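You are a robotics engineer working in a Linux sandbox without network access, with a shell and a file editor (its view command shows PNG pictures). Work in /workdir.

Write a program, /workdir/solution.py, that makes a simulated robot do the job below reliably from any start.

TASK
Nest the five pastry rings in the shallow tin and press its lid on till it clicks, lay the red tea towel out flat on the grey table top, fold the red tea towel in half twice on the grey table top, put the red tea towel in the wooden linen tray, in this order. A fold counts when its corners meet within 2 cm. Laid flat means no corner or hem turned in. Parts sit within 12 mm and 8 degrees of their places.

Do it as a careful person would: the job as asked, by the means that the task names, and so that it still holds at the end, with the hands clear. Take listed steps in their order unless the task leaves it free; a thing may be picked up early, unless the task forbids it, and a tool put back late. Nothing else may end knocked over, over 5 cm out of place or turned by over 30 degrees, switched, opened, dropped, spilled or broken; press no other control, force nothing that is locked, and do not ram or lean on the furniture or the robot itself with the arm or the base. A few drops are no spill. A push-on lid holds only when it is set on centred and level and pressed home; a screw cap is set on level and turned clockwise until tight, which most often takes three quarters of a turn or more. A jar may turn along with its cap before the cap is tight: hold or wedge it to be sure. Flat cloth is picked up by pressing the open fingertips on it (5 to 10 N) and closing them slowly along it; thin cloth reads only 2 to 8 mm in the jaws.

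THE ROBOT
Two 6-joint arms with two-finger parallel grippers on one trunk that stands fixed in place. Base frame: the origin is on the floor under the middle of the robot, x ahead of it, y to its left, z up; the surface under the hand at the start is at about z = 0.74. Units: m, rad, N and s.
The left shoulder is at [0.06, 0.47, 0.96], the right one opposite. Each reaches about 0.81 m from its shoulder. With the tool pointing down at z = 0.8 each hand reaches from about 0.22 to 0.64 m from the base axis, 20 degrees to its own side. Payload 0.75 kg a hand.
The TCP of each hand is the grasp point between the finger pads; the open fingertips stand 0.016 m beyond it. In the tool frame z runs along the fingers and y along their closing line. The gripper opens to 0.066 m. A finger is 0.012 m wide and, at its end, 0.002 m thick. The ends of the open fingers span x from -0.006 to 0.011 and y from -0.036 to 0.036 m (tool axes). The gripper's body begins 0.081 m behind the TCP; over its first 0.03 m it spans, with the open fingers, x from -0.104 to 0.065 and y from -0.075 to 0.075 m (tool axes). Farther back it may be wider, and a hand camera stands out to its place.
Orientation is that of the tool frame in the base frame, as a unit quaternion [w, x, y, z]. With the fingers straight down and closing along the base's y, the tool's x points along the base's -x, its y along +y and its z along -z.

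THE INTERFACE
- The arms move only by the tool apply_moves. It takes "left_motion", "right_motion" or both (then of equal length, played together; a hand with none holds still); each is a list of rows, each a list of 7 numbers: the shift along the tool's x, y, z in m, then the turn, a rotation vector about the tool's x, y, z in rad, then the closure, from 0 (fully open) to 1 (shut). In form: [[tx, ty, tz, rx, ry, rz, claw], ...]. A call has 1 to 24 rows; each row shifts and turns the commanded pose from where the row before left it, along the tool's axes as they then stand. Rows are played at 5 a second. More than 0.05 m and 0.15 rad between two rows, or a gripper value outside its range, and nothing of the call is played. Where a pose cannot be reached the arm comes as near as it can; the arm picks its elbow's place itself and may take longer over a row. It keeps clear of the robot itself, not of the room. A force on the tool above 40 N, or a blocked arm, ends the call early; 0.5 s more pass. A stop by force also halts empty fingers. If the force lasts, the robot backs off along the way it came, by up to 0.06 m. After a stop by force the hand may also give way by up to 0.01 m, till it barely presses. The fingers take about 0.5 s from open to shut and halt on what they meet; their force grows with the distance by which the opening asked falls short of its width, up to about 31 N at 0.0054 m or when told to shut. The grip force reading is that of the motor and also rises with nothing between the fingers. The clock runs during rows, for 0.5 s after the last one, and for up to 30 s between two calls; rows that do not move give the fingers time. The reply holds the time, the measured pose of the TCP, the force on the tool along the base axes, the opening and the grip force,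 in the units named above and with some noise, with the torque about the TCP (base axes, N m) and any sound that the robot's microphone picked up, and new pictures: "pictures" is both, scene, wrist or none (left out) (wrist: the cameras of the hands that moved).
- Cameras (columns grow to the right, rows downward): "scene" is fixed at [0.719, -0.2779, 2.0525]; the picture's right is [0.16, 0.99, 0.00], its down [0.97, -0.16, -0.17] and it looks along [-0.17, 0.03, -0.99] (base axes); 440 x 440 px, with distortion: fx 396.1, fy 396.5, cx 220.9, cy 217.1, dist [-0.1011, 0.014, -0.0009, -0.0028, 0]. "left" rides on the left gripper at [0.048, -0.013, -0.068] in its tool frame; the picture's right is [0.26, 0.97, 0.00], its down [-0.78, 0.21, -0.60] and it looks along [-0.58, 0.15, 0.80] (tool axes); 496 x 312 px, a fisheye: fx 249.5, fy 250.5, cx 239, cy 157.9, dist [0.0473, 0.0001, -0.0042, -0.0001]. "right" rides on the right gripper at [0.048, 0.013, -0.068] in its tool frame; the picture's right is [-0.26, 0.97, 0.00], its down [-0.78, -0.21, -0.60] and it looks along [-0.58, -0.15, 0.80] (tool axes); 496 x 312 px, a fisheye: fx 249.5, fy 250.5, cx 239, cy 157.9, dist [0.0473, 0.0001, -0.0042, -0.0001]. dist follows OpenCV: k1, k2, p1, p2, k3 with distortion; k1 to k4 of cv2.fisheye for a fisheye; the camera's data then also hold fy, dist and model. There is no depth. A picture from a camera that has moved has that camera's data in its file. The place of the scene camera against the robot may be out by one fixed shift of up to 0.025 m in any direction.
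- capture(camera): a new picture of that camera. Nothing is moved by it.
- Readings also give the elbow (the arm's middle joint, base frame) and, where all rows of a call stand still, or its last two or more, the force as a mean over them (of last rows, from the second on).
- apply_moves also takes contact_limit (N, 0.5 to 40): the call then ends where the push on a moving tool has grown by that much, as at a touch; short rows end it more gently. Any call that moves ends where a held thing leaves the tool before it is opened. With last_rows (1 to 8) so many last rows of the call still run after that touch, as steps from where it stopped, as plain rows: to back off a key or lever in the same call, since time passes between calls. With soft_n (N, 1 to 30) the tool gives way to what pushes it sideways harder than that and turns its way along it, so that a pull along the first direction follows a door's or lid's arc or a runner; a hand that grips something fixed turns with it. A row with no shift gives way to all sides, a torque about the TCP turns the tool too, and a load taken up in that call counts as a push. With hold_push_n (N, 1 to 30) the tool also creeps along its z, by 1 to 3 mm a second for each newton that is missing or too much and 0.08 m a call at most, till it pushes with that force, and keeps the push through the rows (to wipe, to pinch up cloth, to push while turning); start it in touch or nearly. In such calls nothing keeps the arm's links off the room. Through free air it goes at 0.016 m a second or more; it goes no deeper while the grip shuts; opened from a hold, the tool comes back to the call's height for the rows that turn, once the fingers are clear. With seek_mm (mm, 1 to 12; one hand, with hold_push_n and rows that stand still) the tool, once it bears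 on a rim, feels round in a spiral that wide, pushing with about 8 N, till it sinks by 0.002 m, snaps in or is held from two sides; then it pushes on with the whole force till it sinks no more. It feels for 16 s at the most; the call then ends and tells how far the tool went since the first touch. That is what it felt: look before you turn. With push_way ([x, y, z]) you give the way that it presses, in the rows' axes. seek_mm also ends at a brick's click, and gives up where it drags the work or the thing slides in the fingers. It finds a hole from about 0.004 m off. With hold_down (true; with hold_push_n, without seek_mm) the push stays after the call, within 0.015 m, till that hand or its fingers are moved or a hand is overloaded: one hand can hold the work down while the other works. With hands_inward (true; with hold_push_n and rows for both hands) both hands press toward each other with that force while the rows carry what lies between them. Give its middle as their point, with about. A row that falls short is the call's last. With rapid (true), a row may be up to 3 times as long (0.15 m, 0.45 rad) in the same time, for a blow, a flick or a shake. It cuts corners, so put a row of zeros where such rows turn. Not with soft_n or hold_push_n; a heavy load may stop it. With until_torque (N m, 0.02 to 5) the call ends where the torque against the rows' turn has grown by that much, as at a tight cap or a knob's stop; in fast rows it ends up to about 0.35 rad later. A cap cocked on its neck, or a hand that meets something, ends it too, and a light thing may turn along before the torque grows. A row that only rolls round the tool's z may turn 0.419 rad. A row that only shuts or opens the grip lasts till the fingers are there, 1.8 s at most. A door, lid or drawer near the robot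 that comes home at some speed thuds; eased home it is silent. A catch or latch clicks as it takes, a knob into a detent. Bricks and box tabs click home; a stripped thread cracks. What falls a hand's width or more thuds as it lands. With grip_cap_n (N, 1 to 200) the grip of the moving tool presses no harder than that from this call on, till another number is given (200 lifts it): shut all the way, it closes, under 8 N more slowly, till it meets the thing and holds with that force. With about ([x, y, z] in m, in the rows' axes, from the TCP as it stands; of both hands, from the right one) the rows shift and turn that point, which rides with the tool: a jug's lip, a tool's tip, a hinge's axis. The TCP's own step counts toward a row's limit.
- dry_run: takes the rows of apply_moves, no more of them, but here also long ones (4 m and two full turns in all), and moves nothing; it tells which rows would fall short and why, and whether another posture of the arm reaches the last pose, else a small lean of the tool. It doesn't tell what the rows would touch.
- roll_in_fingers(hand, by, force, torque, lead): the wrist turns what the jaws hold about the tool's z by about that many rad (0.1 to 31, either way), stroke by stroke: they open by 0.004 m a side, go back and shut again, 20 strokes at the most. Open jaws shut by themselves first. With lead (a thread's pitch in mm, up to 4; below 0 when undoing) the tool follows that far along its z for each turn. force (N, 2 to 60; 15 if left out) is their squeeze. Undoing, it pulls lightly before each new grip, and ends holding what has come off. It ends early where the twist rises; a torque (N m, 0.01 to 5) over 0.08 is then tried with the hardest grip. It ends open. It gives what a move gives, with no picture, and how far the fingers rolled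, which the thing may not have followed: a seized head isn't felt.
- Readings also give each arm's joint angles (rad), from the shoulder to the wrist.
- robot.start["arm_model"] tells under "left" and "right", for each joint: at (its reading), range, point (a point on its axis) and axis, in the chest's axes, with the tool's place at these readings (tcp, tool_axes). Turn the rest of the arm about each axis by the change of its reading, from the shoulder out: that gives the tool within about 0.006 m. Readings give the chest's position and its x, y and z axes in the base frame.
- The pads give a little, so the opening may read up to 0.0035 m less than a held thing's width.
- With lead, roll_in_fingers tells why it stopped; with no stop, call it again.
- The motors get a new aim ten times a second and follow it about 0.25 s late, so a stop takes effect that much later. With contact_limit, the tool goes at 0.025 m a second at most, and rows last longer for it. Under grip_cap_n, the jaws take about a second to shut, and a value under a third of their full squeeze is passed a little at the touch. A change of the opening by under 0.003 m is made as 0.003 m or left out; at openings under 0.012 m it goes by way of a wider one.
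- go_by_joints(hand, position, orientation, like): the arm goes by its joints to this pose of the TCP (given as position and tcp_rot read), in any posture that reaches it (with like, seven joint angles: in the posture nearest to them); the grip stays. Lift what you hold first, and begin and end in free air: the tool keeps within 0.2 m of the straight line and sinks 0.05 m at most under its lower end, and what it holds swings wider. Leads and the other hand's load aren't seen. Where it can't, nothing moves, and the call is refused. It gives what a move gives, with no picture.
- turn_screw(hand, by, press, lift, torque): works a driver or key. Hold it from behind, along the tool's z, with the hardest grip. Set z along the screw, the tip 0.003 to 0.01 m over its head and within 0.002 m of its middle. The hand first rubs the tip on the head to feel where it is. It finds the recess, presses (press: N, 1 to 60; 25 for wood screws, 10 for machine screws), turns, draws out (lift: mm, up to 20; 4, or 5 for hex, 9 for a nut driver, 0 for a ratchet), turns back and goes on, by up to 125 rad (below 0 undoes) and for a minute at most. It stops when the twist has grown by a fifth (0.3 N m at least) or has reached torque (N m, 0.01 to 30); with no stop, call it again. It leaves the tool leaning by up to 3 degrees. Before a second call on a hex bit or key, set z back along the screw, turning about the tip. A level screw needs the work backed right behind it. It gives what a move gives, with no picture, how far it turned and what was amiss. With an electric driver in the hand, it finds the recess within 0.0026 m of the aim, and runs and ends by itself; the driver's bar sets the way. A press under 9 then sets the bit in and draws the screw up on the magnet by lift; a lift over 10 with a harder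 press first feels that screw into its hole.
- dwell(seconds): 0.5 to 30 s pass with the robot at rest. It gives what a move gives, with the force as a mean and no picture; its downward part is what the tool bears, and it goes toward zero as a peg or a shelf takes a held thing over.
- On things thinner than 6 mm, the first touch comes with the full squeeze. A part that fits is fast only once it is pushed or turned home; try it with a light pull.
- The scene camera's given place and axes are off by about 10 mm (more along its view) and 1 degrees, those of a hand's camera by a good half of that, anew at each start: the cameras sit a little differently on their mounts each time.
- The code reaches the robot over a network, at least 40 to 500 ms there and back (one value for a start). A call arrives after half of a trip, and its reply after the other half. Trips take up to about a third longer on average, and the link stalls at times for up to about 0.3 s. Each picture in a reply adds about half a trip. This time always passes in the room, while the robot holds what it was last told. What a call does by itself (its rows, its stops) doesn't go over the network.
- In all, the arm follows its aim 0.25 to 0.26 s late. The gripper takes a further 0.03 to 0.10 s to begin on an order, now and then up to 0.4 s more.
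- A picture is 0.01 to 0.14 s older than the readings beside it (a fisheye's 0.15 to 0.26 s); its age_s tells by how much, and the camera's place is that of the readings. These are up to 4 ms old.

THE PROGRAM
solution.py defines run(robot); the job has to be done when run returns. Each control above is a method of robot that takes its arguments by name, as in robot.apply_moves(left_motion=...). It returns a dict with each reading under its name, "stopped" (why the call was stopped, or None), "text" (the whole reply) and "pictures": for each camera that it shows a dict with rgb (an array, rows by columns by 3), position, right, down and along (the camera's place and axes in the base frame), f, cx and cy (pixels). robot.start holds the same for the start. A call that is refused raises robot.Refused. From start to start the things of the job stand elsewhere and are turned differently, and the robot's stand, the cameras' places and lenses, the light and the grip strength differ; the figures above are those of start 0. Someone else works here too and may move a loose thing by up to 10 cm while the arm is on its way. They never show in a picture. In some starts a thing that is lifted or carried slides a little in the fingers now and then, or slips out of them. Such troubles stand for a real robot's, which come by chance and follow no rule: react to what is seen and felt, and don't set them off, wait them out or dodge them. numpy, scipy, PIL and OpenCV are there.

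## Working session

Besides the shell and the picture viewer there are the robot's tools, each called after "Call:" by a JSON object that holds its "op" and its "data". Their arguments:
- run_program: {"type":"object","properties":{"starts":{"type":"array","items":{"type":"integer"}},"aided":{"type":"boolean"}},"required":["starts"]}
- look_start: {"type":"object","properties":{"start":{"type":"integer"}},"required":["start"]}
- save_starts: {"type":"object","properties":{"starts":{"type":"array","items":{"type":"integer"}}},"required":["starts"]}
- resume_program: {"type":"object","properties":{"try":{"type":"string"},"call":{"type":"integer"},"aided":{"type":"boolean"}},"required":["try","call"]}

Start 0 reads:
clock: 0.0
left_position: [0.2844, 0.0559, 1.0836]
left_tcp_rot: [-0.006, 0.003, 1.0, 0.01]
left_contact_force: [1.1, -0.1, -1.4]
left_ft_torque: [-0.05, 0.02, -0.01]
left_finger_gap: 0.066
left_grip_force: 0.0
left_joint angles: [1.073, 0.461, 0.0, 0.836, 0.002, 1.869, 1.068]
left_elbow: [0.1491, 0.3059, 1.2022]
right_position: [0.3562, -0.2182, 1.0458]
right_tcp_rot: [-0.008, -0.002, 1.0, -0.007]
right_contact_force: [0.6, 0.7, -0.5]
right_ft_torque: [0.05, 0.03, -0.01]
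right_finger_gap: 0.066
right_grip_force: 0.0
right_joint angles: [0.705, 0.113, 0.0, 1.477, 0.0, 1.573, 0.7]
right_elbow: [0.131, -0.41, 1.2511]
chest position: [-0.0, -0.0002, 0.96]
chest axes: [[1.0, 0.0, 0.0], [0.0, 1.0, 0.0], [0.0, 0.0, 1.0]]
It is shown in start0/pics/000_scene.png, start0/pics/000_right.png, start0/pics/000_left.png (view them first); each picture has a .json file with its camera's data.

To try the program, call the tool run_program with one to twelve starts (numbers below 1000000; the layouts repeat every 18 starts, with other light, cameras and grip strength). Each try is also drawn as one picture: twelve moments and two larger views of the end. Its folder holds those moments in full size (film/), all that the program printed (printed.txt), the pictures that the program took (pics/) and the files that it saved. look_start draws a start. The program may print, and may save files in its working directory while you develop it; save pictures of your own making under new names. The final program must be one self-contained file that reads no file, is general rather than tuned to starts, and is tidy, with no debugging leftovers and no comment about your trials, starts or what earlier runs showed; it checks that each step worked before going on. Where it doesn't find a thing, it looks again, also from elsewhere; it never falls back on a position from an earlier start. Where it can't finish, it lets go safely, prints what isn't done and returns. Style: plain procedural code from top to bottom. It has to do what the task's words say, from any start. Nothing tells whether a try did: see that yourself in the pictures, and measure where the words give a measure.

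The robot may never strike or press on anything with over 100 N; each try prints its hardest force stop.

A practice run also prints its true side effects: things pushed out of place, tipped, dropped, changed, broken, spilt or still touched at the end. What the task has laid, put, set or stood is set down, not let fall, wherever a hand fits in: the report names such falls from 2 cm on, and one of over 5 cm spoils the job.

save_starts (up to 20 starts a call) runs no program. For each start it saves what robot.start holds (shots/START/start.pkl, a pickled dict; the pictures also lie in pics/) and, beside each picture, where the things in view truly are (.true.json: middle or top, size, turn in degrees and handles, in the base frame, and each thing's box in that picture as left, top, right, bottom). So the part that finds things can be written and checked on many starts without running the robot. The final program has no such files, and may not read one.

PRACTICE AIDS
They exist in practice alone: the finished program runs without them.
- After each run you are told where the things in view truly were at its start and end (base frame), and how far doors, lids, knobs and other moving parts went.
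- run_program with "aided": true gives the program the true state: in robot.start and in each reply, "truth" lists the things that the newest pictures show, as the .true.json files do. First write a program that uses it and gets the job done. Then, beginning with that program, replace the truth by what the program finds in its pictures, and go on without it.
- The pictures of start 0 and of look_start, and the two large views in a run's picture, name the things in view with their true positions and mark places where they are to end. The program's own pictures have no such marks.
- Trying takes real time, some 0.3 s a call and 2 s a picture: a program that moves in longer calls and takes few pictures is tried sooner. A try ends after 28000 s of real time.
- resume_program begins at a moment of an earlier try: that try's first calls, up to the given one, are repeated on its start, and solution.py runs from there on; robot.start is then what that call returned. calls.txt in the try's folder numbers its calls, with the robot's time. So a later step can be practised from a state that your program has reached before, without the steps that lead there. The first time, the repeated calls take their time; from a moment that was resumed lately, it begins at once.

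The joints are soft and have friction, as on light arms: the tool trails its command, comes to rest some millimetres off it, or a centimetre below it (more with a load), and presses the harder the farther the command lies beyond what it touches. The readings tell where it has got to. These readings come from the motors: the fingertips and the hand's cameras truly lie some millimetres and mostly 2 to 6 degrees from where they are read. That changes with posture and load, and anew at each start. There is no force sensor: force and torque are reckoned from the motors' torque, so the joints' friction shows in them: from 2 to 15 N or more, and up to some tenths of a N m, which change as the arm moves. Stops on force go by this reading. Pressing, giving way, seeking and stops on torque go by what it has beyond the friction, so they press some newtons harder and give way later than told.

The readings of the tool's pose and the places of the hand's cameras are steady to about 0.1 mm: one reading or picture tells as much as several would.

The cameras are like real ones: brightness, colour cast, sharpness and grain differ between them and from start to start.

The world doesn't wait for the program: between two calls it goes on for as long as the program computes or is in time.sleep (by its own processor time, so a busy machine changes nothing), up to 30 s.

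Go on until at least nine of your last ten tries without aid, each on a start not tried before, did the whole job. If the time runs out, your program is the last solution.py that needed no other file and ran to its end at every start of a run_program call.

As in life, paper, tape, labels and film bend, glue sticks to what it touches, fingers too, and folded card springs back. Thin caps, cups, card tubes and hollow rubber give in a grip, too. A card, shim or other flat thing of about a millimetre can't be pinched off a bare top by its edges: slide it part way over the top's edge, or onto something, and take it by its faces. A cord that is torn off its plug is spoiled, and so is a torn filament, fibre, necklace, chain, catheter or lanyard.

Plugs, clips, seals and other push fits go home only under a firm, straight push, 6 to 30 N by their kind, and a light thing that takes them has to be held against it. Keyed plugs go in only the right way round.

```bash
cd /workdir; ls -laR . | head -50; nproc; free -g; python3 -c "import numpy, scipy, cv2, PIL; print(numpy.__version__, scipy.__version__, cv2.__version__, PIL.__version__)"; python3 --version; pip list 2>/dev/null
```

```text
.:
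total 16
drwxr-xr-x  4 agent agent 4096 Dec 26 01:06 .
drwxr-xr-x 22 root  root  4096 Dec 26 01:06 ..
drwxr-xr-x  2 agent agent 4096 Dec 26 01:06 pics
drwxr-xr-x  3 agent agent 4096 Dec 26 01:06 start0

./pics:
total 8
drwxr-xr-x 2 agent agent 4096 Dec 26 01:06 .
drwxr-xr-x 4 agent agent 4096 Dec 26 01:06 ..

./start0:
total 12
drwxr-xr-x 3 agent agent 4096 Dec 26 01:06 .
drwxr-xr-x 4 agent agent 4096 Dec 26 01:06 ..
drwxr-xr-x 2 agent agent 4096 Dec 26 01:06 pics

./start0/pics:
total 764
drwxr-xr-x 2 agent agent   4096 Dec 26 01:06 .
drwxr-xr-x 3 agent agent   4096 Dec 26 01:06 ..
-rw-r--r-- 1 agent agent    271 Jan  1  1970 000_left.json
-rw-r--r-- 1 agent agent 211500 Jan  1  1970 000_left.png
-rw-r--r-- 1 agent agent    277 Jan  1  1970 000_right.json
-rw-r--r-- 1 agent agent 227982 Jan  1  1970 000_right.png
-rw-r--r-- 1 agent agent    276 Jan  1  1970 000_scene.json
-rw-r--r-- 1 agent agent 317041 Jan  1  1970 000_scene.png
2
               total        used        free      shared  buff/cache   available
Mem:               3           0           3           0           0           3
Swap:              0           0           0
2.3.5 1.16.1 4.12.0 12.3.0
Python 3.13.15
```

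View /workdir/start0/pics/000_scene.png

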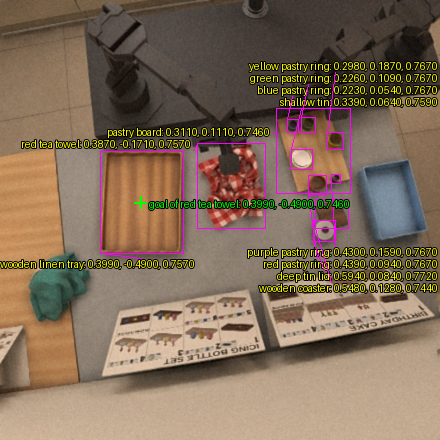

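View /workdir/start0/pics/000_right.png

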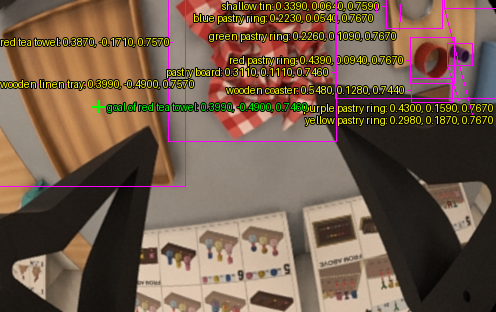

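View /workdir/start0/pics/000_left.png

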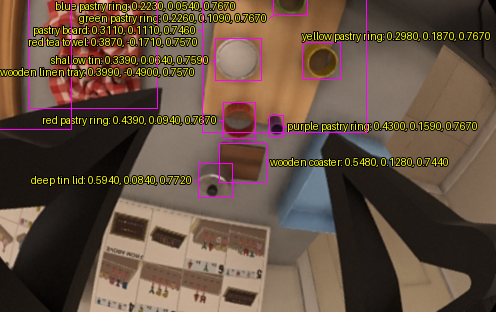

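Call:
{"op": "save_starts", "data": {"starts": [0,1,2,3,4,5,6,7,8,9,10,11,12,13,14,15,16,17]}}

```text
shots/0: start.pkl, pics/000_scene.true.json, pics/000_right.true.json, pics/000_left.true.json
shots/1: start.pkl, pics/000_scene.true.json, pics/000_right.true.json, pics/000_left.true.json
shots/2: start.pkl, pics/000_scene.true.json, pics/000_right.true.json, pics/000_left.true.json
shots/3: start.pkl, pics/000_scene.true.json, pics/000_right.true.json, pics/000_left.true.json
shots/4: start.pkl, pics/000_scene.true.json, pics/000_right.true.json, pics/000_left.true.json
shots/5: start.pkl, pics/000_scene.true.json, pics/000_right.true.json, pics/000_left.true.json
shots/6: start.pkl, pics/000_scene.true.json, pics/000_right.true.json, pics/000_left.true.json
shots/7: start.pkl, pics/000_scene.true.json, pics/000_right.true.json, pics/000_left.true.json
shots/8: start.pkl, pics/000_scene.true.json, pics/000_right.true.json, pics/000_left.true.json
shots/9: start.pkl, pics/000_scene.true.json, pics/000_right.true.json, pics/000_left.true.json
shots/10: start.pkl, pics/000_scene.true.json, pics/000_right.true.json, pics/000_left.true.json
shots/11: start.pkl, pics/000_scene.true.json, pics/000_right.true.json, pics/000_left.true.json
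shots/12: start.pkl, pics/000_scene.true.json, pics/000_right.true.json, pics/000_left.true.json
shots/13: start.pkl, pics/000_scene.true.json, pics/000_right.true.json, pics/000_left.true.json
shots/14: start.pkl, pics/000_scene.true.json, pics/000_right.true.json, pics/000_left.true.json
shots/15: start.pkl, pics/000_scene.true.json, pics/000_right.true.json, pics/000_left.true.json
shots/16: start.pkl, pics/000_scene.true.json, pics/000_right.true.json, pics/000_left.true.json
shots/17: start.pkl, pics/000_scene.true.json, pics/000_right.true.json, pics/000_left.true.json
```

```bash
cd /workdir; cat start0/pics/*.json
```

```text
{"position": [0.237, 0.042, 1.1522], "right": [-0.2525, 0.9674, 0.0225], "down": [0.7834, 0.1907, 0.5914], "along": [0.5678, 0.167, -0.806], "f": 249.5, "cx": 239.0, "cy": 157.9, "fy": 250.5, "dist": [0.0473, 0.0001, -0.0042, -0.0001], "model": "fisheye", "age_s": 0.221}{"position": [0.3098, -0.2039, 1.1138], "right": [0.2502, 0.968, -0.0172], "down": [0.7863, -0.1929, 0.5869], "along": [0.5648, -0.1605, -0.8095], "f": 249.5, "cx": 239.0, "cy": 157.9, "fy": 250.5, "dist": [0.0473, 0.0001, -0.0042, -0.0001], "model": "fisheye", "age_s": 0.195}{"position": [0.719, -0.2779, 2.0525], "right": [0.1633, 0.9866, 0.0], "down": [0.9719, -0.1609, -0.1718], "along": [-0.1695, 0.0281, -0.9851], "f": 396.1, "cx": 220.9, "cy": 217.1, "fy": 396.5, "dist": [-0.1011, 0.014, -0.0009, -0.0028, 0], "model": "radial", "age_s": 0.041}
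```

```bash
cd /workdir; ls -R shots/0; cat shots/0/pics/000_scene.true.json; echo; python3 -c "
import pickle, pprint
d=pickle.load(open('shots/0/start.pkl','rb'))
for k,v in d.items():
    if k=='pictures':
        for c,p in v.items():
            print(c,{kk:(vv if kk!='rgb' else vv.shape) for kk,vv in p.items()})
    else:
        print(k); pprint.pprint(v, width=200)
"
```

```text
shots/0:
pics
start.pkl

shots/0/pics:
000_left.json
000_left.png
000_left.true.json
000_right.json
000_right.png
000_right.true.json
000_scene.json
000_scene.png
000_scene.true.json
{"time_s": 0.0, "things": [{"name": "shallow tin", "centre": [0.339, 0.064, 0.759], "size": [0.07, 0.07, 0.014], "yaw": 12.0, "tilt": 0, "foot_top_z": [0.752, 0.765], "box": [291, 149, 312, 169]}, {"name": "purple pastry ring", "centre": [0.43, 0.159, 0.767], "size": [0.024, 0.024, 0.03], "yaw": 83.0, "tilt": 0, "foot_top_z": [0.752, 0.782], "box": [331, 174, 340, 183]}, {"name": "blue pastry ring", "centre": [0.223, 0.054, 0.767], "size": [0.032, 0.032, 0.03], "yaw": -85.0, "tilt": 0, "foot_top_z": [0.752, 0.782], "box": [287, 119, 298, 132]}, {"name": "green pastry ring", "centre": [0.226, 0.109, 0.767], "size": [0.04, 0.04, 0.03], "yaw": 100.0, "tilt": 0, "foot_top_z": [0.752, 0.782], "box": [301, 117, 315, 132]}, {"name": "yellow pastry ring", "centre": [0.298, 0.187, 0.767], "size": [0.048, 0.048, 0.03], "yaw": 65.0, "tilt": 0, "foot_top_z": [0.752, 0.782], "box": [327, 132, 343, 149]}, {"name": "red pastry ring", "centre": [0.439, 0.094, 0.767], "size": [0.056, 0.056, 0.03], "yaw": 114.0, "tilt": 0, "foot_top_z": [0.752, 0.782], "box": [308, 175, 326, 194]}, {"name": "deep tin lid", "centre": [0.594, 0.084, 0.772], "size": [0.068, 0.068, 0.054], "yaw": 84.0, "tilt": 8, "foot_top_z": [0.738, 0.805], "box":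 [313, 220, 335, 241]}, {"name": "red tea towel", "centre": [0.387, -0.171, 0.757], "corners": [[0.265, -0.097, 0.77], [0.3, -0.291, 0.741], [0.528, -0.259, 0.755], [0.511, -0.104, 0.741]], "top_z": 0.796, "own_corners": [[0.265, -0.097, 0.77], [0.3, -0.291, 0.741], [0.528, -0.259, 0.755], [0.511, -0.104, 0.741]], "lies_open": 0.25, "box": [197, 143, 265, 228]}, {"name": "grey table top", "top": [0.548, -0.173, 0.74], "size": [1.18, 0.78], "yaw": -90.0}, {"name": "linen tray", "top": [0.399, -0.49, 0.746], "size": [0.248, 0.328], "yaw": -100.0}, {"name": "pastry board", "centre": [0.311, 0.111, 0.746], "size": [0.19, 0.27, 0.012], "yaw": -85.0, "tilt": 0, "foot_top_z": [0.74, 0.752], "box": [276, 108, 350, 193]}, {"name": "wooden linen tray", "centre": [0.399, -0.49, 0.757], "size": [0.26, 0.34, 0.035], "yaw": -100.0, "tilt": 0, "foot_top_z": [0.74, 0.775], "box": [100, 151, 183, 253]}, {"name": "wooden coaster", "centre": [0.548, 0.128, 0.744], "size": [0.09, 0.09, 0.008], "yaw": -83.0, "tilt": 0, "foot_top_z": [0.74, 0.748], "box": [315, 199, 348, 228]}]}
stopped
None
text
('clock: 0.0\n'
 'left_position: [0.2844, 0.0559, 1.0836]\n'
 'left_tcp_rot: [-0.006, 0.003, 1.0, 0.01]\n'
 'left_contact_force: [1.1, -0.1, -1.4]\n'
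 'left_ft_torque: [-0.05, 0.02, -0.01]\n'
 'left_finger_gap: 0.066\n'
 'left_grip_force: 0.0\n'
 'left_joint angles: [1.073, 0.461, 0.0, 0.836, 0.002, 1.869, 1.068]\n'
 'left_elbow: [0.1491, 0.3059, 1.2022]\n'
 'right_position: [0.3562, -0.2182, 1.0458]\n'
 'right_tcp_rot: [-0.008, -0.002, 1.0, -0.007]\n'
 'right_contact_force: [0.6, 0.7, -0.5]\n'
 'right_ft_torque: [0.05, 0.03, -0.01]\n'
 'right_finger_gap: 0.066\n'
 'right_grip_force: 0.0\n'
 'right_joint angles: [0.705, 0.113, 0.0, 1.477, 0.0, 1.573, 0.7]\n'
 'right_elbow: [0.131, -0.41, 1.2511]\n'
 'chest position: [-0.0, -0.0002, 0.96]\n'
 'chest axes: [[1.0, 0.0, 0.0], [0.0, 1.0, 0.0], [0.0, 0.0, 1.0]]')
clock
0.0
left_position
[0.2844, 0.0559, 1.0836]
left_tcp_rot
[-0.006, 0.003, 1.0, 0.01]
left_contact_force
[1.1, -0.1, -1.4]
left_ft_torque
[-0.05, 0.02, -0.01]
left_finger_gap
0.066
left_grip_force
0.0
left_joint angles
[1.073, 0.461, 0.0, 0.836, 0.002, 1.869, 1.068]
left_elbow
[0.1491, 0.3059, 1.2022]
right_position
[0.3562, -0.2182, 1.0458]
right_tcp_rot
[-0.008, -0.002, 1.0, -0.007]
right_contact_force
[0.6, 0.7, -0.5]
right_ft_torque
[0.05, 0.03, -0.01]
right_finger_gap
0.066
right_grip_force
0.0
right_joint angles
[0.705, 0.113, 0.0, 1.477, 0.0, 1.573, 0.7]
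right_elbow
[0.131, -0.41, 1.2511]
chest position
[-0.0, -0.0002, 0.96]
chest axes
[[1.0, 0.0, 0.0], [0.0, 1.0, 0.0], [0.0, 0.0, 1.0]]
scene {'position': array([ 0.719 , -0.2779,  2.0525]), 'right': array([0.1633, 0.9866, 0.    ]), 'down': array([ 0.9719, -0.1609, -0.1718]), 'along': array([-0.1695,  0.0281, -0.9851]), 'f': 396.1, 'cx': 220.9, 'cy': 217.1, 'fy': 396.5, 'dist': array([-0.1011,  0.014 , -0.0009, -0.0028,  0.    ]), 'model': 'radial', 'age_s': 0.041, 'rgb': (440, 440, 3)}
right {'position': array([ 0.3098, -0.2039,  1.1138]), 'right': array([ 0.2502,  0.968 , -0.0172]), 'down': array([ 0.7863, -0.1929,  0.5869]), 'along': array([ 0.5648, -0.1605, -0.8095]), 'f': 249.5, 'cx': 239.0, 'cy': 157.9, 'fy': 250.5, 'dist': array([ 0.0473,  0.0001, -0.0042, -0.0001]), 'model': 'fisheye', 'age_s': 0.195, 'rgb': (312, 496, 3)}
left {'position': array([0.237 , 0.042 , 1.1522]), 'right': array([-0.2525,  0.9674,  0.0225]), 'down': array([0.7834, 0.1907, 0.5914]), 'along': array([ 0.5678,  0.167 , -0.806 ]), 'f': 249.5, 'cx': 239.0, 'cy': 157.9, 'fy': 250.5, 'dist': array([ 0.0473,  0.0001, -0.0042, -0.0001]), 'model': 'fisheye', 'age_s': 0.221, 'rgb': (312, 496, 3)}
arm_model
{'left': {'at': [1.0739, 0.46129, 0.0, 0.83549, 0.00122, 1.86855, 1.06867],
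          'axis': [[0.0, 0.0, -1.0], [0.8791, 0.4766, 0.0], [0.0, 0.0, 0.0], [0.8791, 0.4766, 0.0], [-0.4589, 0.8463, -0.2706], [0.8792, 0.4764, -0.0011], [0.0123, -0.0203, 0.9997]],
          'point': [[0.06, 0.47, -0.0481], [0.06, 0.47, 0.0], [0.06, 0.47, 0.0], [0.1491, 0.3057, 0.2421], [0.2408, 0.1365, 0.2963], [0.2867, 0.0518, 0.3233], [0.2854, 0.054, 0.2186]],
          'range': [[-3.05433, 3.05433], [-1.81514, 1.22173], [0.0, 0.0], [0.03491, 3.10669], [-3.05433, 3.05433], [-1.8326, 2.19911], [-3.05433, 3.05433]],
          'slides': [False, False, False, False, False, False, False],
          'tcp': [0.2843, 0.0559, 0.1236],
          'tool_axes': [[-0.9999, 0.0047, 0.0116], [0.005, 0.9998, 0.0202], [-0.0115, 0.0203, -0.9997]]},
 'right': {'at': [0.70494, 0.11362, 0.0, 1.47655, 0.00017, 1.57289, 0.69935],
           'axis': [[0.0, 0.0, 1.0], [-0.648, 0.7616, 0.0], [0.0, 0.0, 0.0], [-0.648, 0.7616, 0.0], [0.7615, 0.6479, -0.0194], [-0.648, 0.7616, 0.0002], [-0.0164, -0.0137, -0.9998]],
           'point': [[0.06, -0.47, -0.048], [0.06, -0.47, 0.0], [0.06, -0.47, 0.0], [0.131, -0.4096, 0.2913], [0.2833, -0.28, 0.2874], [0.3594, -0.2153, 0.2855], [0.3577, -0.2167, 0.1808]],
           'range': [[-3.05433, 3.05433], [-1.81514, 1.22173], [0.0, 0.0], [0.03491, 3.10669], [-3.05433, 3.05433], [-1.8326, 2.19911], [-3.05433, 3.05433]],
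           'slides': [False, False, False, False, False, False, False],
           'tcp': [0.3562, -0.218, 0.0858],
           'tool_axes': [[-0.9999, -0.0047, 0.0157], [-0.0049, 0.9999, -0.0137], [-0.0156, -0.0137, -0.9998]]}}
```

```bash
cd /workdir; mkdir -p v; cat > mont.py <<'E'
import pickle, numpy as np, cv2, sys
for g in range(3):
    ims=[]
    for s in range(g*6,g*6+6):
        d=pickle.load(open(f'shots/{s}/start.pkl','rb'))
        im=d['pictures']['scene']['rgb'][:,:,::-1].copy()
        im=cv2.resize(im,(660,660),interpolation=cv2.INTER_CUBIC)
        cv2.putText(im,str(s),(5,25),0,1,(0,255,255),2)
        ims.append(im)
    cv2.imwrite(f'v/m{g}.png',np.vstack([np.hstack(ims[:3]),np.hstack(ims[3:])]))
E
python3 mont.py
```

```text
(no output)
```

View /workdir/v/m0.png

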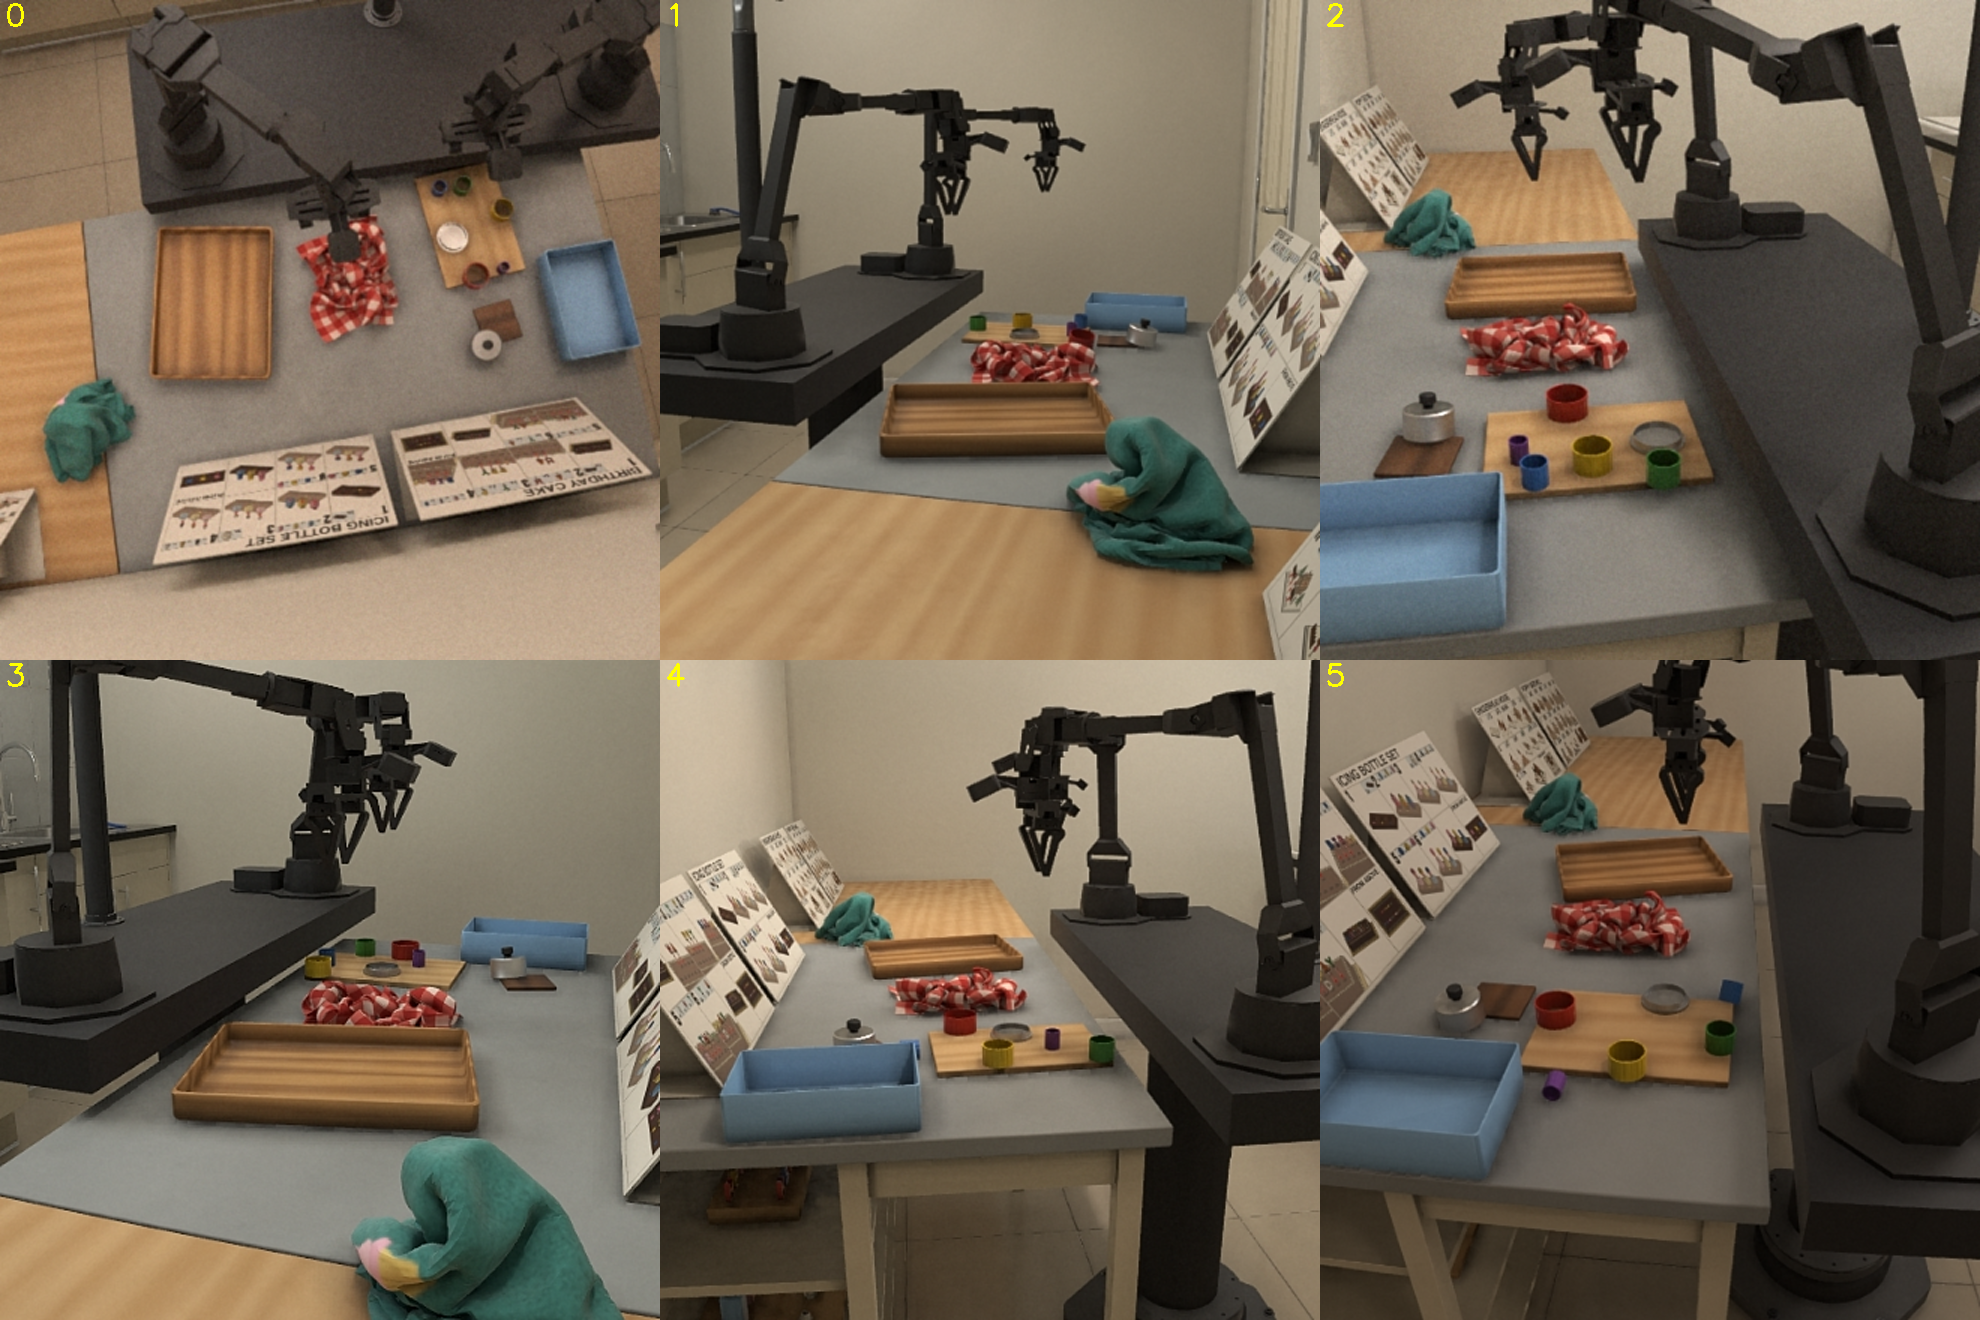

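View /workdir/v/m1.png

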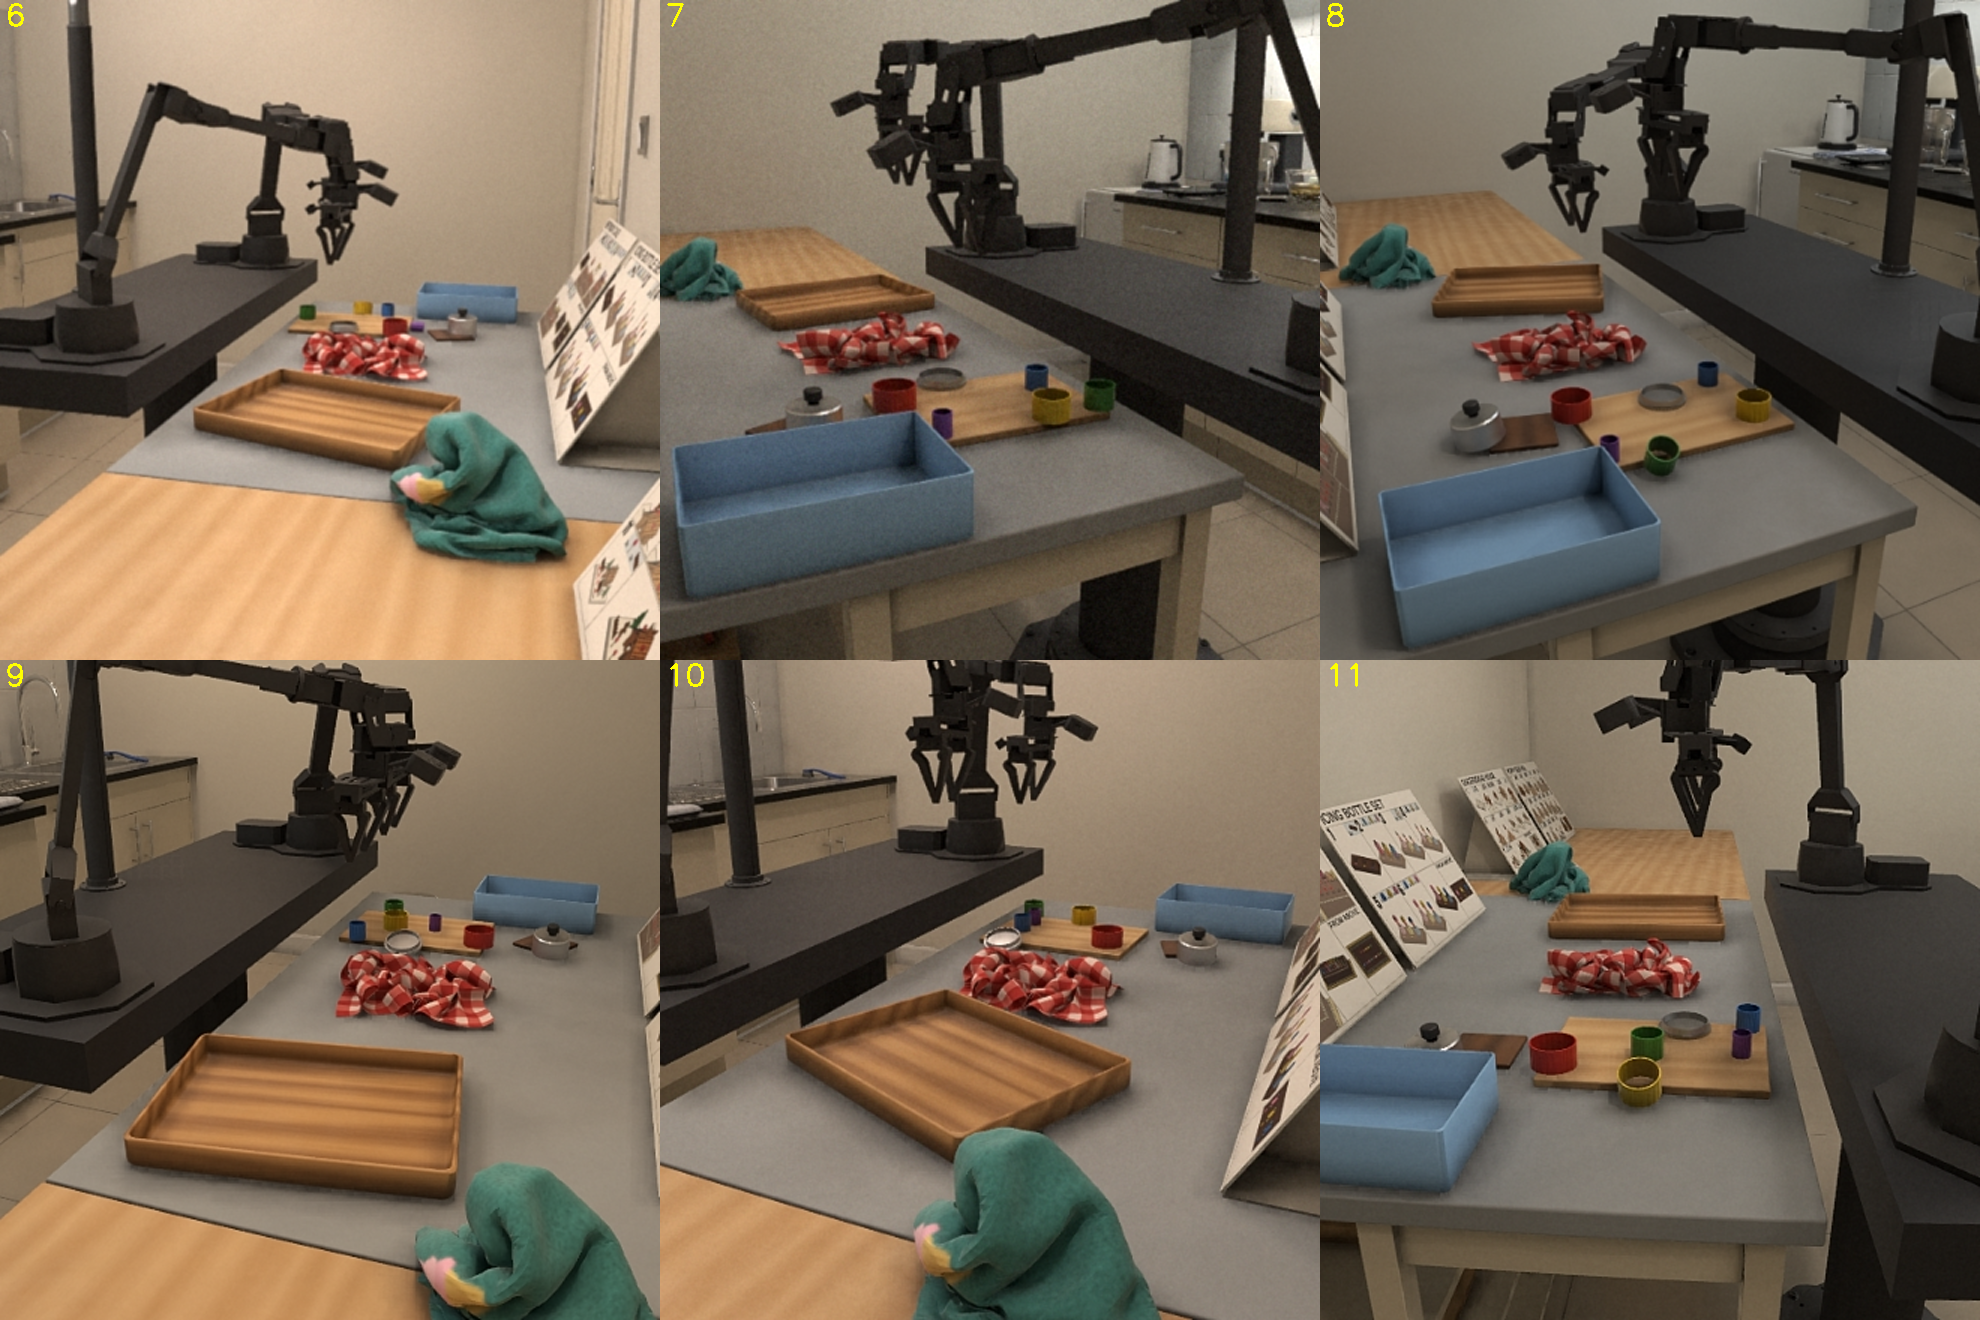

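View /workdir/v/m2.png

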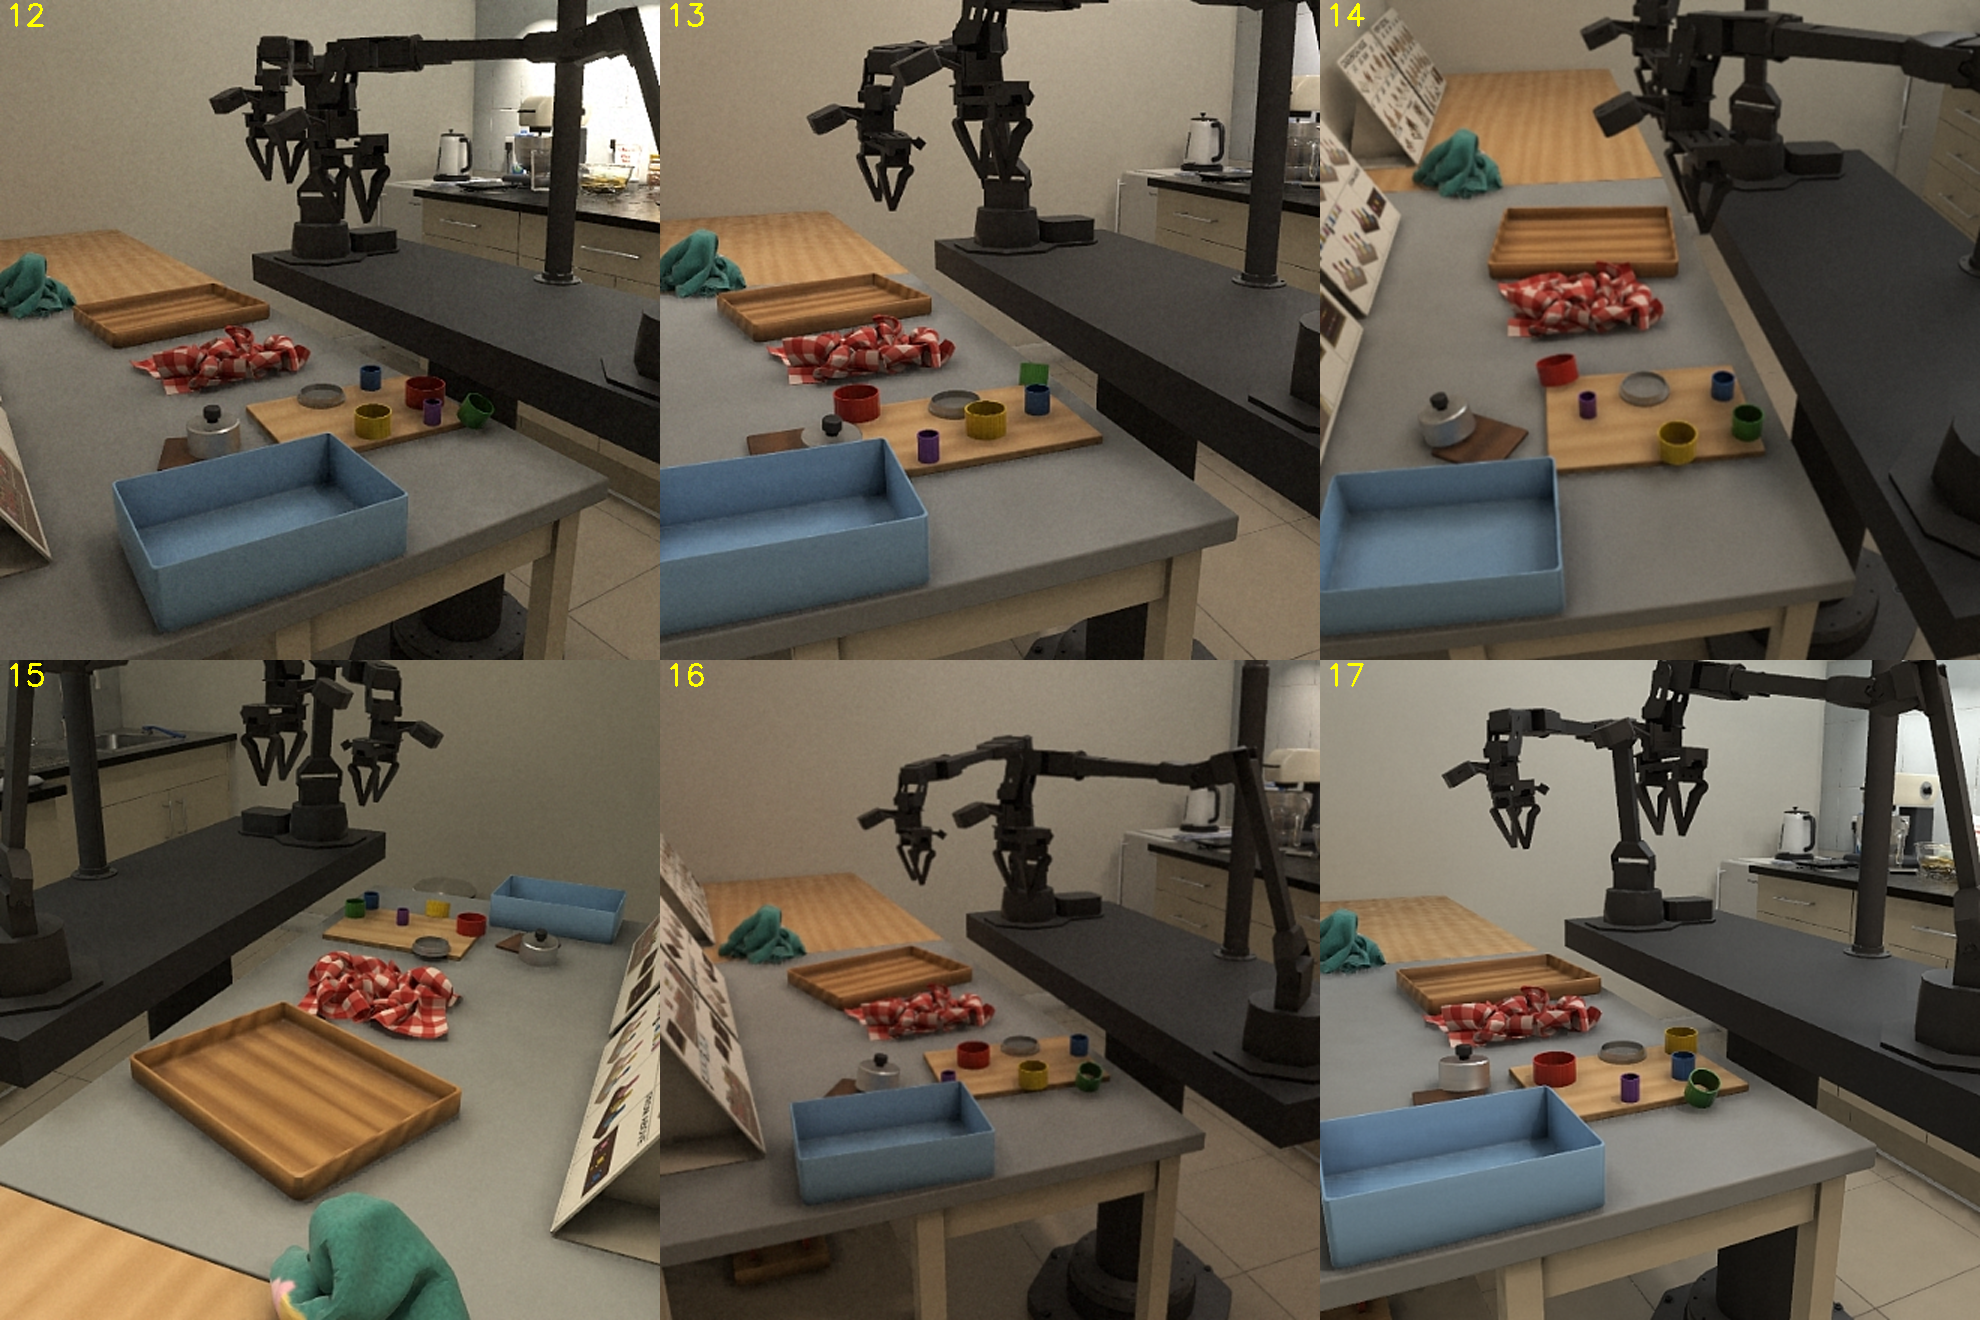

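```bash
cd /workdir; python3 -c "
import json
for s in range(18):
    d=json.load(open(f'shots/{s}/pics/000_scene.true.json'))
    print('---',s)
    for t in d['things']:
        n=t['name']
        if 'ring' in n: print('  ',n.split()[0],t['centre'][:2],t['size'][0],t['size'][2],end=';')
    print()
    for t in d['things']:
        n=t['name']
        if 'ring' in n or n=='linen tray': continue
        if 'towel' in n: print('   towel',t['centre'],t['lies_open'],t['top_z']); continue
        print('  ',n,t.get('centre',t.get('top')),t['size'],t['yaw'],t.get('tilt',''))
" | sed -e 's/, /,/g' > v/layouts.txt; head -100 v/layouts.txt
```

```text
--- 0
   purple [0.43,0.159] 0.024 0.03;   blue [0.223,0.054] 0.032 0.03;   green [0.226,0.109] 0.04 0.03;   yellow [0.298,0.187] 0.048 0.03;   red [0.439,0.094] 0.056 0.03;
   shallow tin [0.339,0.064,0.759] [0.07,0.07,0.014] 12.0 0
   deep tin lid [0.594,0.084,0.772] [0.068,0.068,0.054] 84.0 8
   towel [0.387,-0.171,0.757] 0.25 0.796
   grey table top [0.548,-0.173,0.74] [1.18,0.78] -90.0 
   pastry board [0.311,0.111,0.746] [0.19,0.27,0.012] -85.0 0
   wooden linen tray [0.399,-0.49,0.757] [0.26,0.34,0.035] -100.0 0
   wooden coaster [0.548,0.128,0.744] [0.09,0.09,0.008] -83.0 0
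--- 1
   purple [0.481,0.174] 0.024 0.03;   blue [0.491,0.275] 0.032 0.03;   green [0.259,0.188] 0.04 0.03;   yellow [0.355,0.245] 0.048 0.03;   red [0.512,0.09] 0.056 0.03;
   shallow tin [0.378,0.142,0.759] [0.07,0.07,0.014] -90.0 0
   deep tin lid [0.641,0.168,0.773] [0.068,0.068,0.054] 68.0 11
   towel [0.437,-0.121,0.757] 0.25 0.796
   grey table top [0.598,-0.123,0.74] [1.18,0.78] -90.0 
   pastry board [0.378,0.187,0.746] [0.19,0.27,0.012] -90.0 0
--- 2
   purple [0.431,0.161] 0.024 0.03;   blue [0.413,0.212] 0.032 0.03;   green [0.266,0.226] 0.04 0.03;   yellow [0.345,0.186] 0.048 0.03;   red [0.366,0.052] 0.056 0.03;
   shallow tin [0.259,0.143,0.759] [0.07,0.07,0.014] 101.0 0
   deep tin lid [0.546,0.066,0.773] [0.068,0.068,0.054] -76.0 11
   towel [0.387,-0.171,0.757] 0.25 0.796
   grey table top [0.548,-0.173,0.74] [1.18,0.78] -90.0 
   wooden linen tray [0.385,-0.451,0.757] [0.26,0.34,0.035] -92.0 0
   pastry board [0.339,0.131,0.746] [0.19,0.27,0.012] -91.0 0
   wooden coaster [0.554,0.122,0.744] [0.09,0.09,0.008] -100.0 0
--- 3
   purple [0.382,0.162] 0.024 0.03;   blue [0.212,0.119] 0.032 0.03;   green [0.258,0.227] 0.04 0.03;   yellow [0.219,0.047] 0.048 0.03;   red [0.341,0.226] 0.056 0.03;
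   shallow tin [0.328,0.092,0.759] [0.07,0.07,0.014] -90.0 0
   deep tin lid [0.55,0.166,0.773] [0.068,0.068,0.054] -95.0 10
   towel [0.387,-0.171,0.757] 0.24 0.796
   grey table top [0.548,-0.173,0.74] [1.18,0.78] -90.0 
   pastry board [0.328,0.137,0.746] [0.19,0.27,0.012] -90.0 0
   wooden linen tray [0.4,-0.418,0.757] [0.26,0.34,0.035] -78.0 0
   wooden coaster [0.588,0.134,0.744] [0.09,0.09,0.008] -72.0 0
   blue washing tub [0.568,0.342,0.772] [0.164,0.244,0.065] -90.0 0
--- 4
   purple [0.309,0.199] 0.024 0.03;   blue [0.534,0.192] 0.032 0.03;   green [0.241,0.251] 0.04 0.03;   yellow [0.401,0.253] 0.048 0.03;   red [0.449,0.093] 0.056 0.03;
   shallow tin [0.366,0.131,0.759] [0.07,0.07,0.014] -87.0 0
   deep tin lid [0.62,0.172,0.775] [0.068,0.068,0.054] 9.0 0
   towel [0.437,-0.121,0.757] 0.25 0.796
   grey table top [0.598,-0.123,0.74] [1.18,0.78] -90.0 
   pastry board [0.364,0.176,0.746] [0.19,0.27,0.012] -87.0 0
   wooden coaster [0.612,0.156,0.744] [0.09,0.09,0.008] -58.0 0
--- 5
   purple [0.456,0.371] 0.024 0.03;   blue [0.243,0.141] 0.032 0.03;   green [0.257,0.271] 0.04 0.03;   yellow [0.371,0.332] 0.048 0.03;   red [0.486,0.227] 0.056 0.03;
   shallow tin [0.338,0.166,0.759] [0.07,0.07,0.014] -108.0 0
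   deep tin lid [0.625,0.229,0.771] [0.068,0.068,0.054] 159.0 8
   towel [0.437,-0.071,0.757] 0.25 0.796
   grey table top [0.598,-0.073,0.74] [1.18,0.78] -90.0 
   pastry board [0.376,0.244,0.746] [0.19,0.27,0.012] -92.0 0
   wooden linen tray [0.438,-0.357,0.757] [0.26,0.34,0.035] -74.0 0
   wooden coaster [0.585,0.176,0.744] [0.09,0.09,0.008] -92.0 0
--- 6
   purple [0.514,0.174] 0.024 0.03;   blue [0.43,0.274] 0.032 0.03;   green [0.248,0.197] 0.04 0.03;   yellow [0.365,0.294] 0.048 0.03;   red [0.472,0.095] 0.056 0.03;
   shallow tin [0.354,0.111,0.759] [0.07,0.07,0.014] -103.0 0
   deep tin lid [0.616,0.169,0.775] [0.068,0.068,0.054] 26.0 0
   towel [0.437,-0.121,0.757] 0.25 0.796
   grey table top [0.598,-0.123,0.74] [1.18,0.78] -90.0 
   pastry board [0.361,0.183,0.746] [0.19,0.27,0.012] -88.0 0
   wooden coaster [0.593,0.146,0.744] [0.09,0.09,0.008] -71.0 0
   wooden linen tray [0.451,-0.472,0.757] [0.26,0.34,0.035] -106.0 0
--- 7
   purple [0.465,0.269] 0.024 0.03;   blue [0.29,0.167] 0.032 0.03;   green [0.25,0.262] 0.04 0.03;   yellow [0.323,0.269] 0.048 0.03;   red [0.487,0.156] 0.056 0.03;
   shallow tin [0.401,0.094,0.759] [0.07,0.07,0.014] -3.0 0
   deep tin lid [0.595,0.187,0.775] [0.068,0.068,0.054] 37.0 0
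   towel [0.437,-0.121,0.757] 0.25 0.796
   grey table top [0.598,-0.123,0.74] [1.18,0.78] -90.0 
   pastry board [0.378,0.187,0.746] [0.19,0.27,0.012] -90.0 0
   wooden coaster [0.614,0.172,0.744] [0.09,0.09,0.008] -68.0 0
   wooden linen tray [0.422,-0.475,0.757] [0.26,0.34,0.035] -81.0 0
   blue washing tub [0.632,0.391,0.772] [0.164,0.244,0.065] -90.0 0
--- 8
   purple [0.493,0.307] 0.024 0.03;   blue [0.277,0.152] 0.032 0.03;   green [0.437,0.336] 0.04 0.03;   yellow [0.27,0.272] 0.048 0.03;   red [0.499,0.171] 0.056 0.03;
   shallow tin [0.366,0.179,0.759] [0.07,0.07,0.014] -88.0 0
   deep tin lid [0.632,0.175,0.773] [0.068,0.068,0.054] -2.0 11
   towel [0.437,-0.071,0.757] 0.25 0.796
   grey table top [0.598,-0.073,0.74] [1.18,0.78] -90.0 
   pastry board [0.364,0.224,0.746] [0.19,0.27,0.012] -88.0 0
   wooden linen tray [0.421,-0.426,0.757] [0.26,0.34,0.035] -108.0 0
   wooden coaster [0.572,0.179,0.744] [0.09,0.09,0.008] -100.0 0
--- 9
   purple [0.408,0.191] 0.024 0.03;   blue [0.28,0.094] 0.032 0.03;   green [0.308,0.259] 0.04 0.03;   yellow [0.332,0.179] 0.048 0.03;   red [0.502,0.132] 0.056 0.03;
   shallow tin [0.371,0.085,0.757] [0.07,0.07,0.014] -116.0 18
   deep tin lid [0.632,0.151,0.772] [0.068,0.068,0.054] -173.0 10
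   towel [0.437,-0.121,0.757] 0.25 0.796
   grey table top [0.598,-0.123,0.74] [1.18,0.78] -90.0 
   pastry board [0.378,0.187,0.746] [0.19,0.27,0.012] -90.0 0
   wooden coaster [0.62,0.2,0.744] [0.09,0.09,0.008] -119.0 0
   wooden linen tray [0.411,-0.522,0.757] [0.26,0.34,0.035] -81.0 0
--- 10
   purple [0.306,0.219] 0.024 0.03;   blue [0.301,0.168] 0.032 0.03;   green [0.281,0.278] 0.04 0.03;   yellow [0.389,0.269] 0.048 0.03;   red [0.476,0.136] 0.056 0.03;
   shallow tin [0.297,0.083,0.757] [0.07,0.07,0.014] -64.0 17
   deep tin lid [0.636,0.139,0.773] [0.068,0.068,0.054] -176.0 11
   towel [0.437,-0.121,0.757] 0.25 0.796
   grey table top [0.598,-0.123,0.74] [1.18,0.78] -90.0 
   pastry board [0.382,0.183,0.746] [0.19,0.27,0.012] -92.0 0
   wooden coaster [0.61,0.193,0.744] [0.09,0.09,0.008] -71.0 0
   wooden linen tray [0.455,-0.428,0.757] [0.26,0.34,0.035] -114.0 0
--- 11
   purple [0.261,0.174] 0.024 0.03;   blue [0.249,0.092] 0.032 0.03;   green [0.375,0.183] 0.04 0.03;   yellow [0.377,0.275] 0.048 0.03;   red [0.484,0.217] 0.056 0.03;
```

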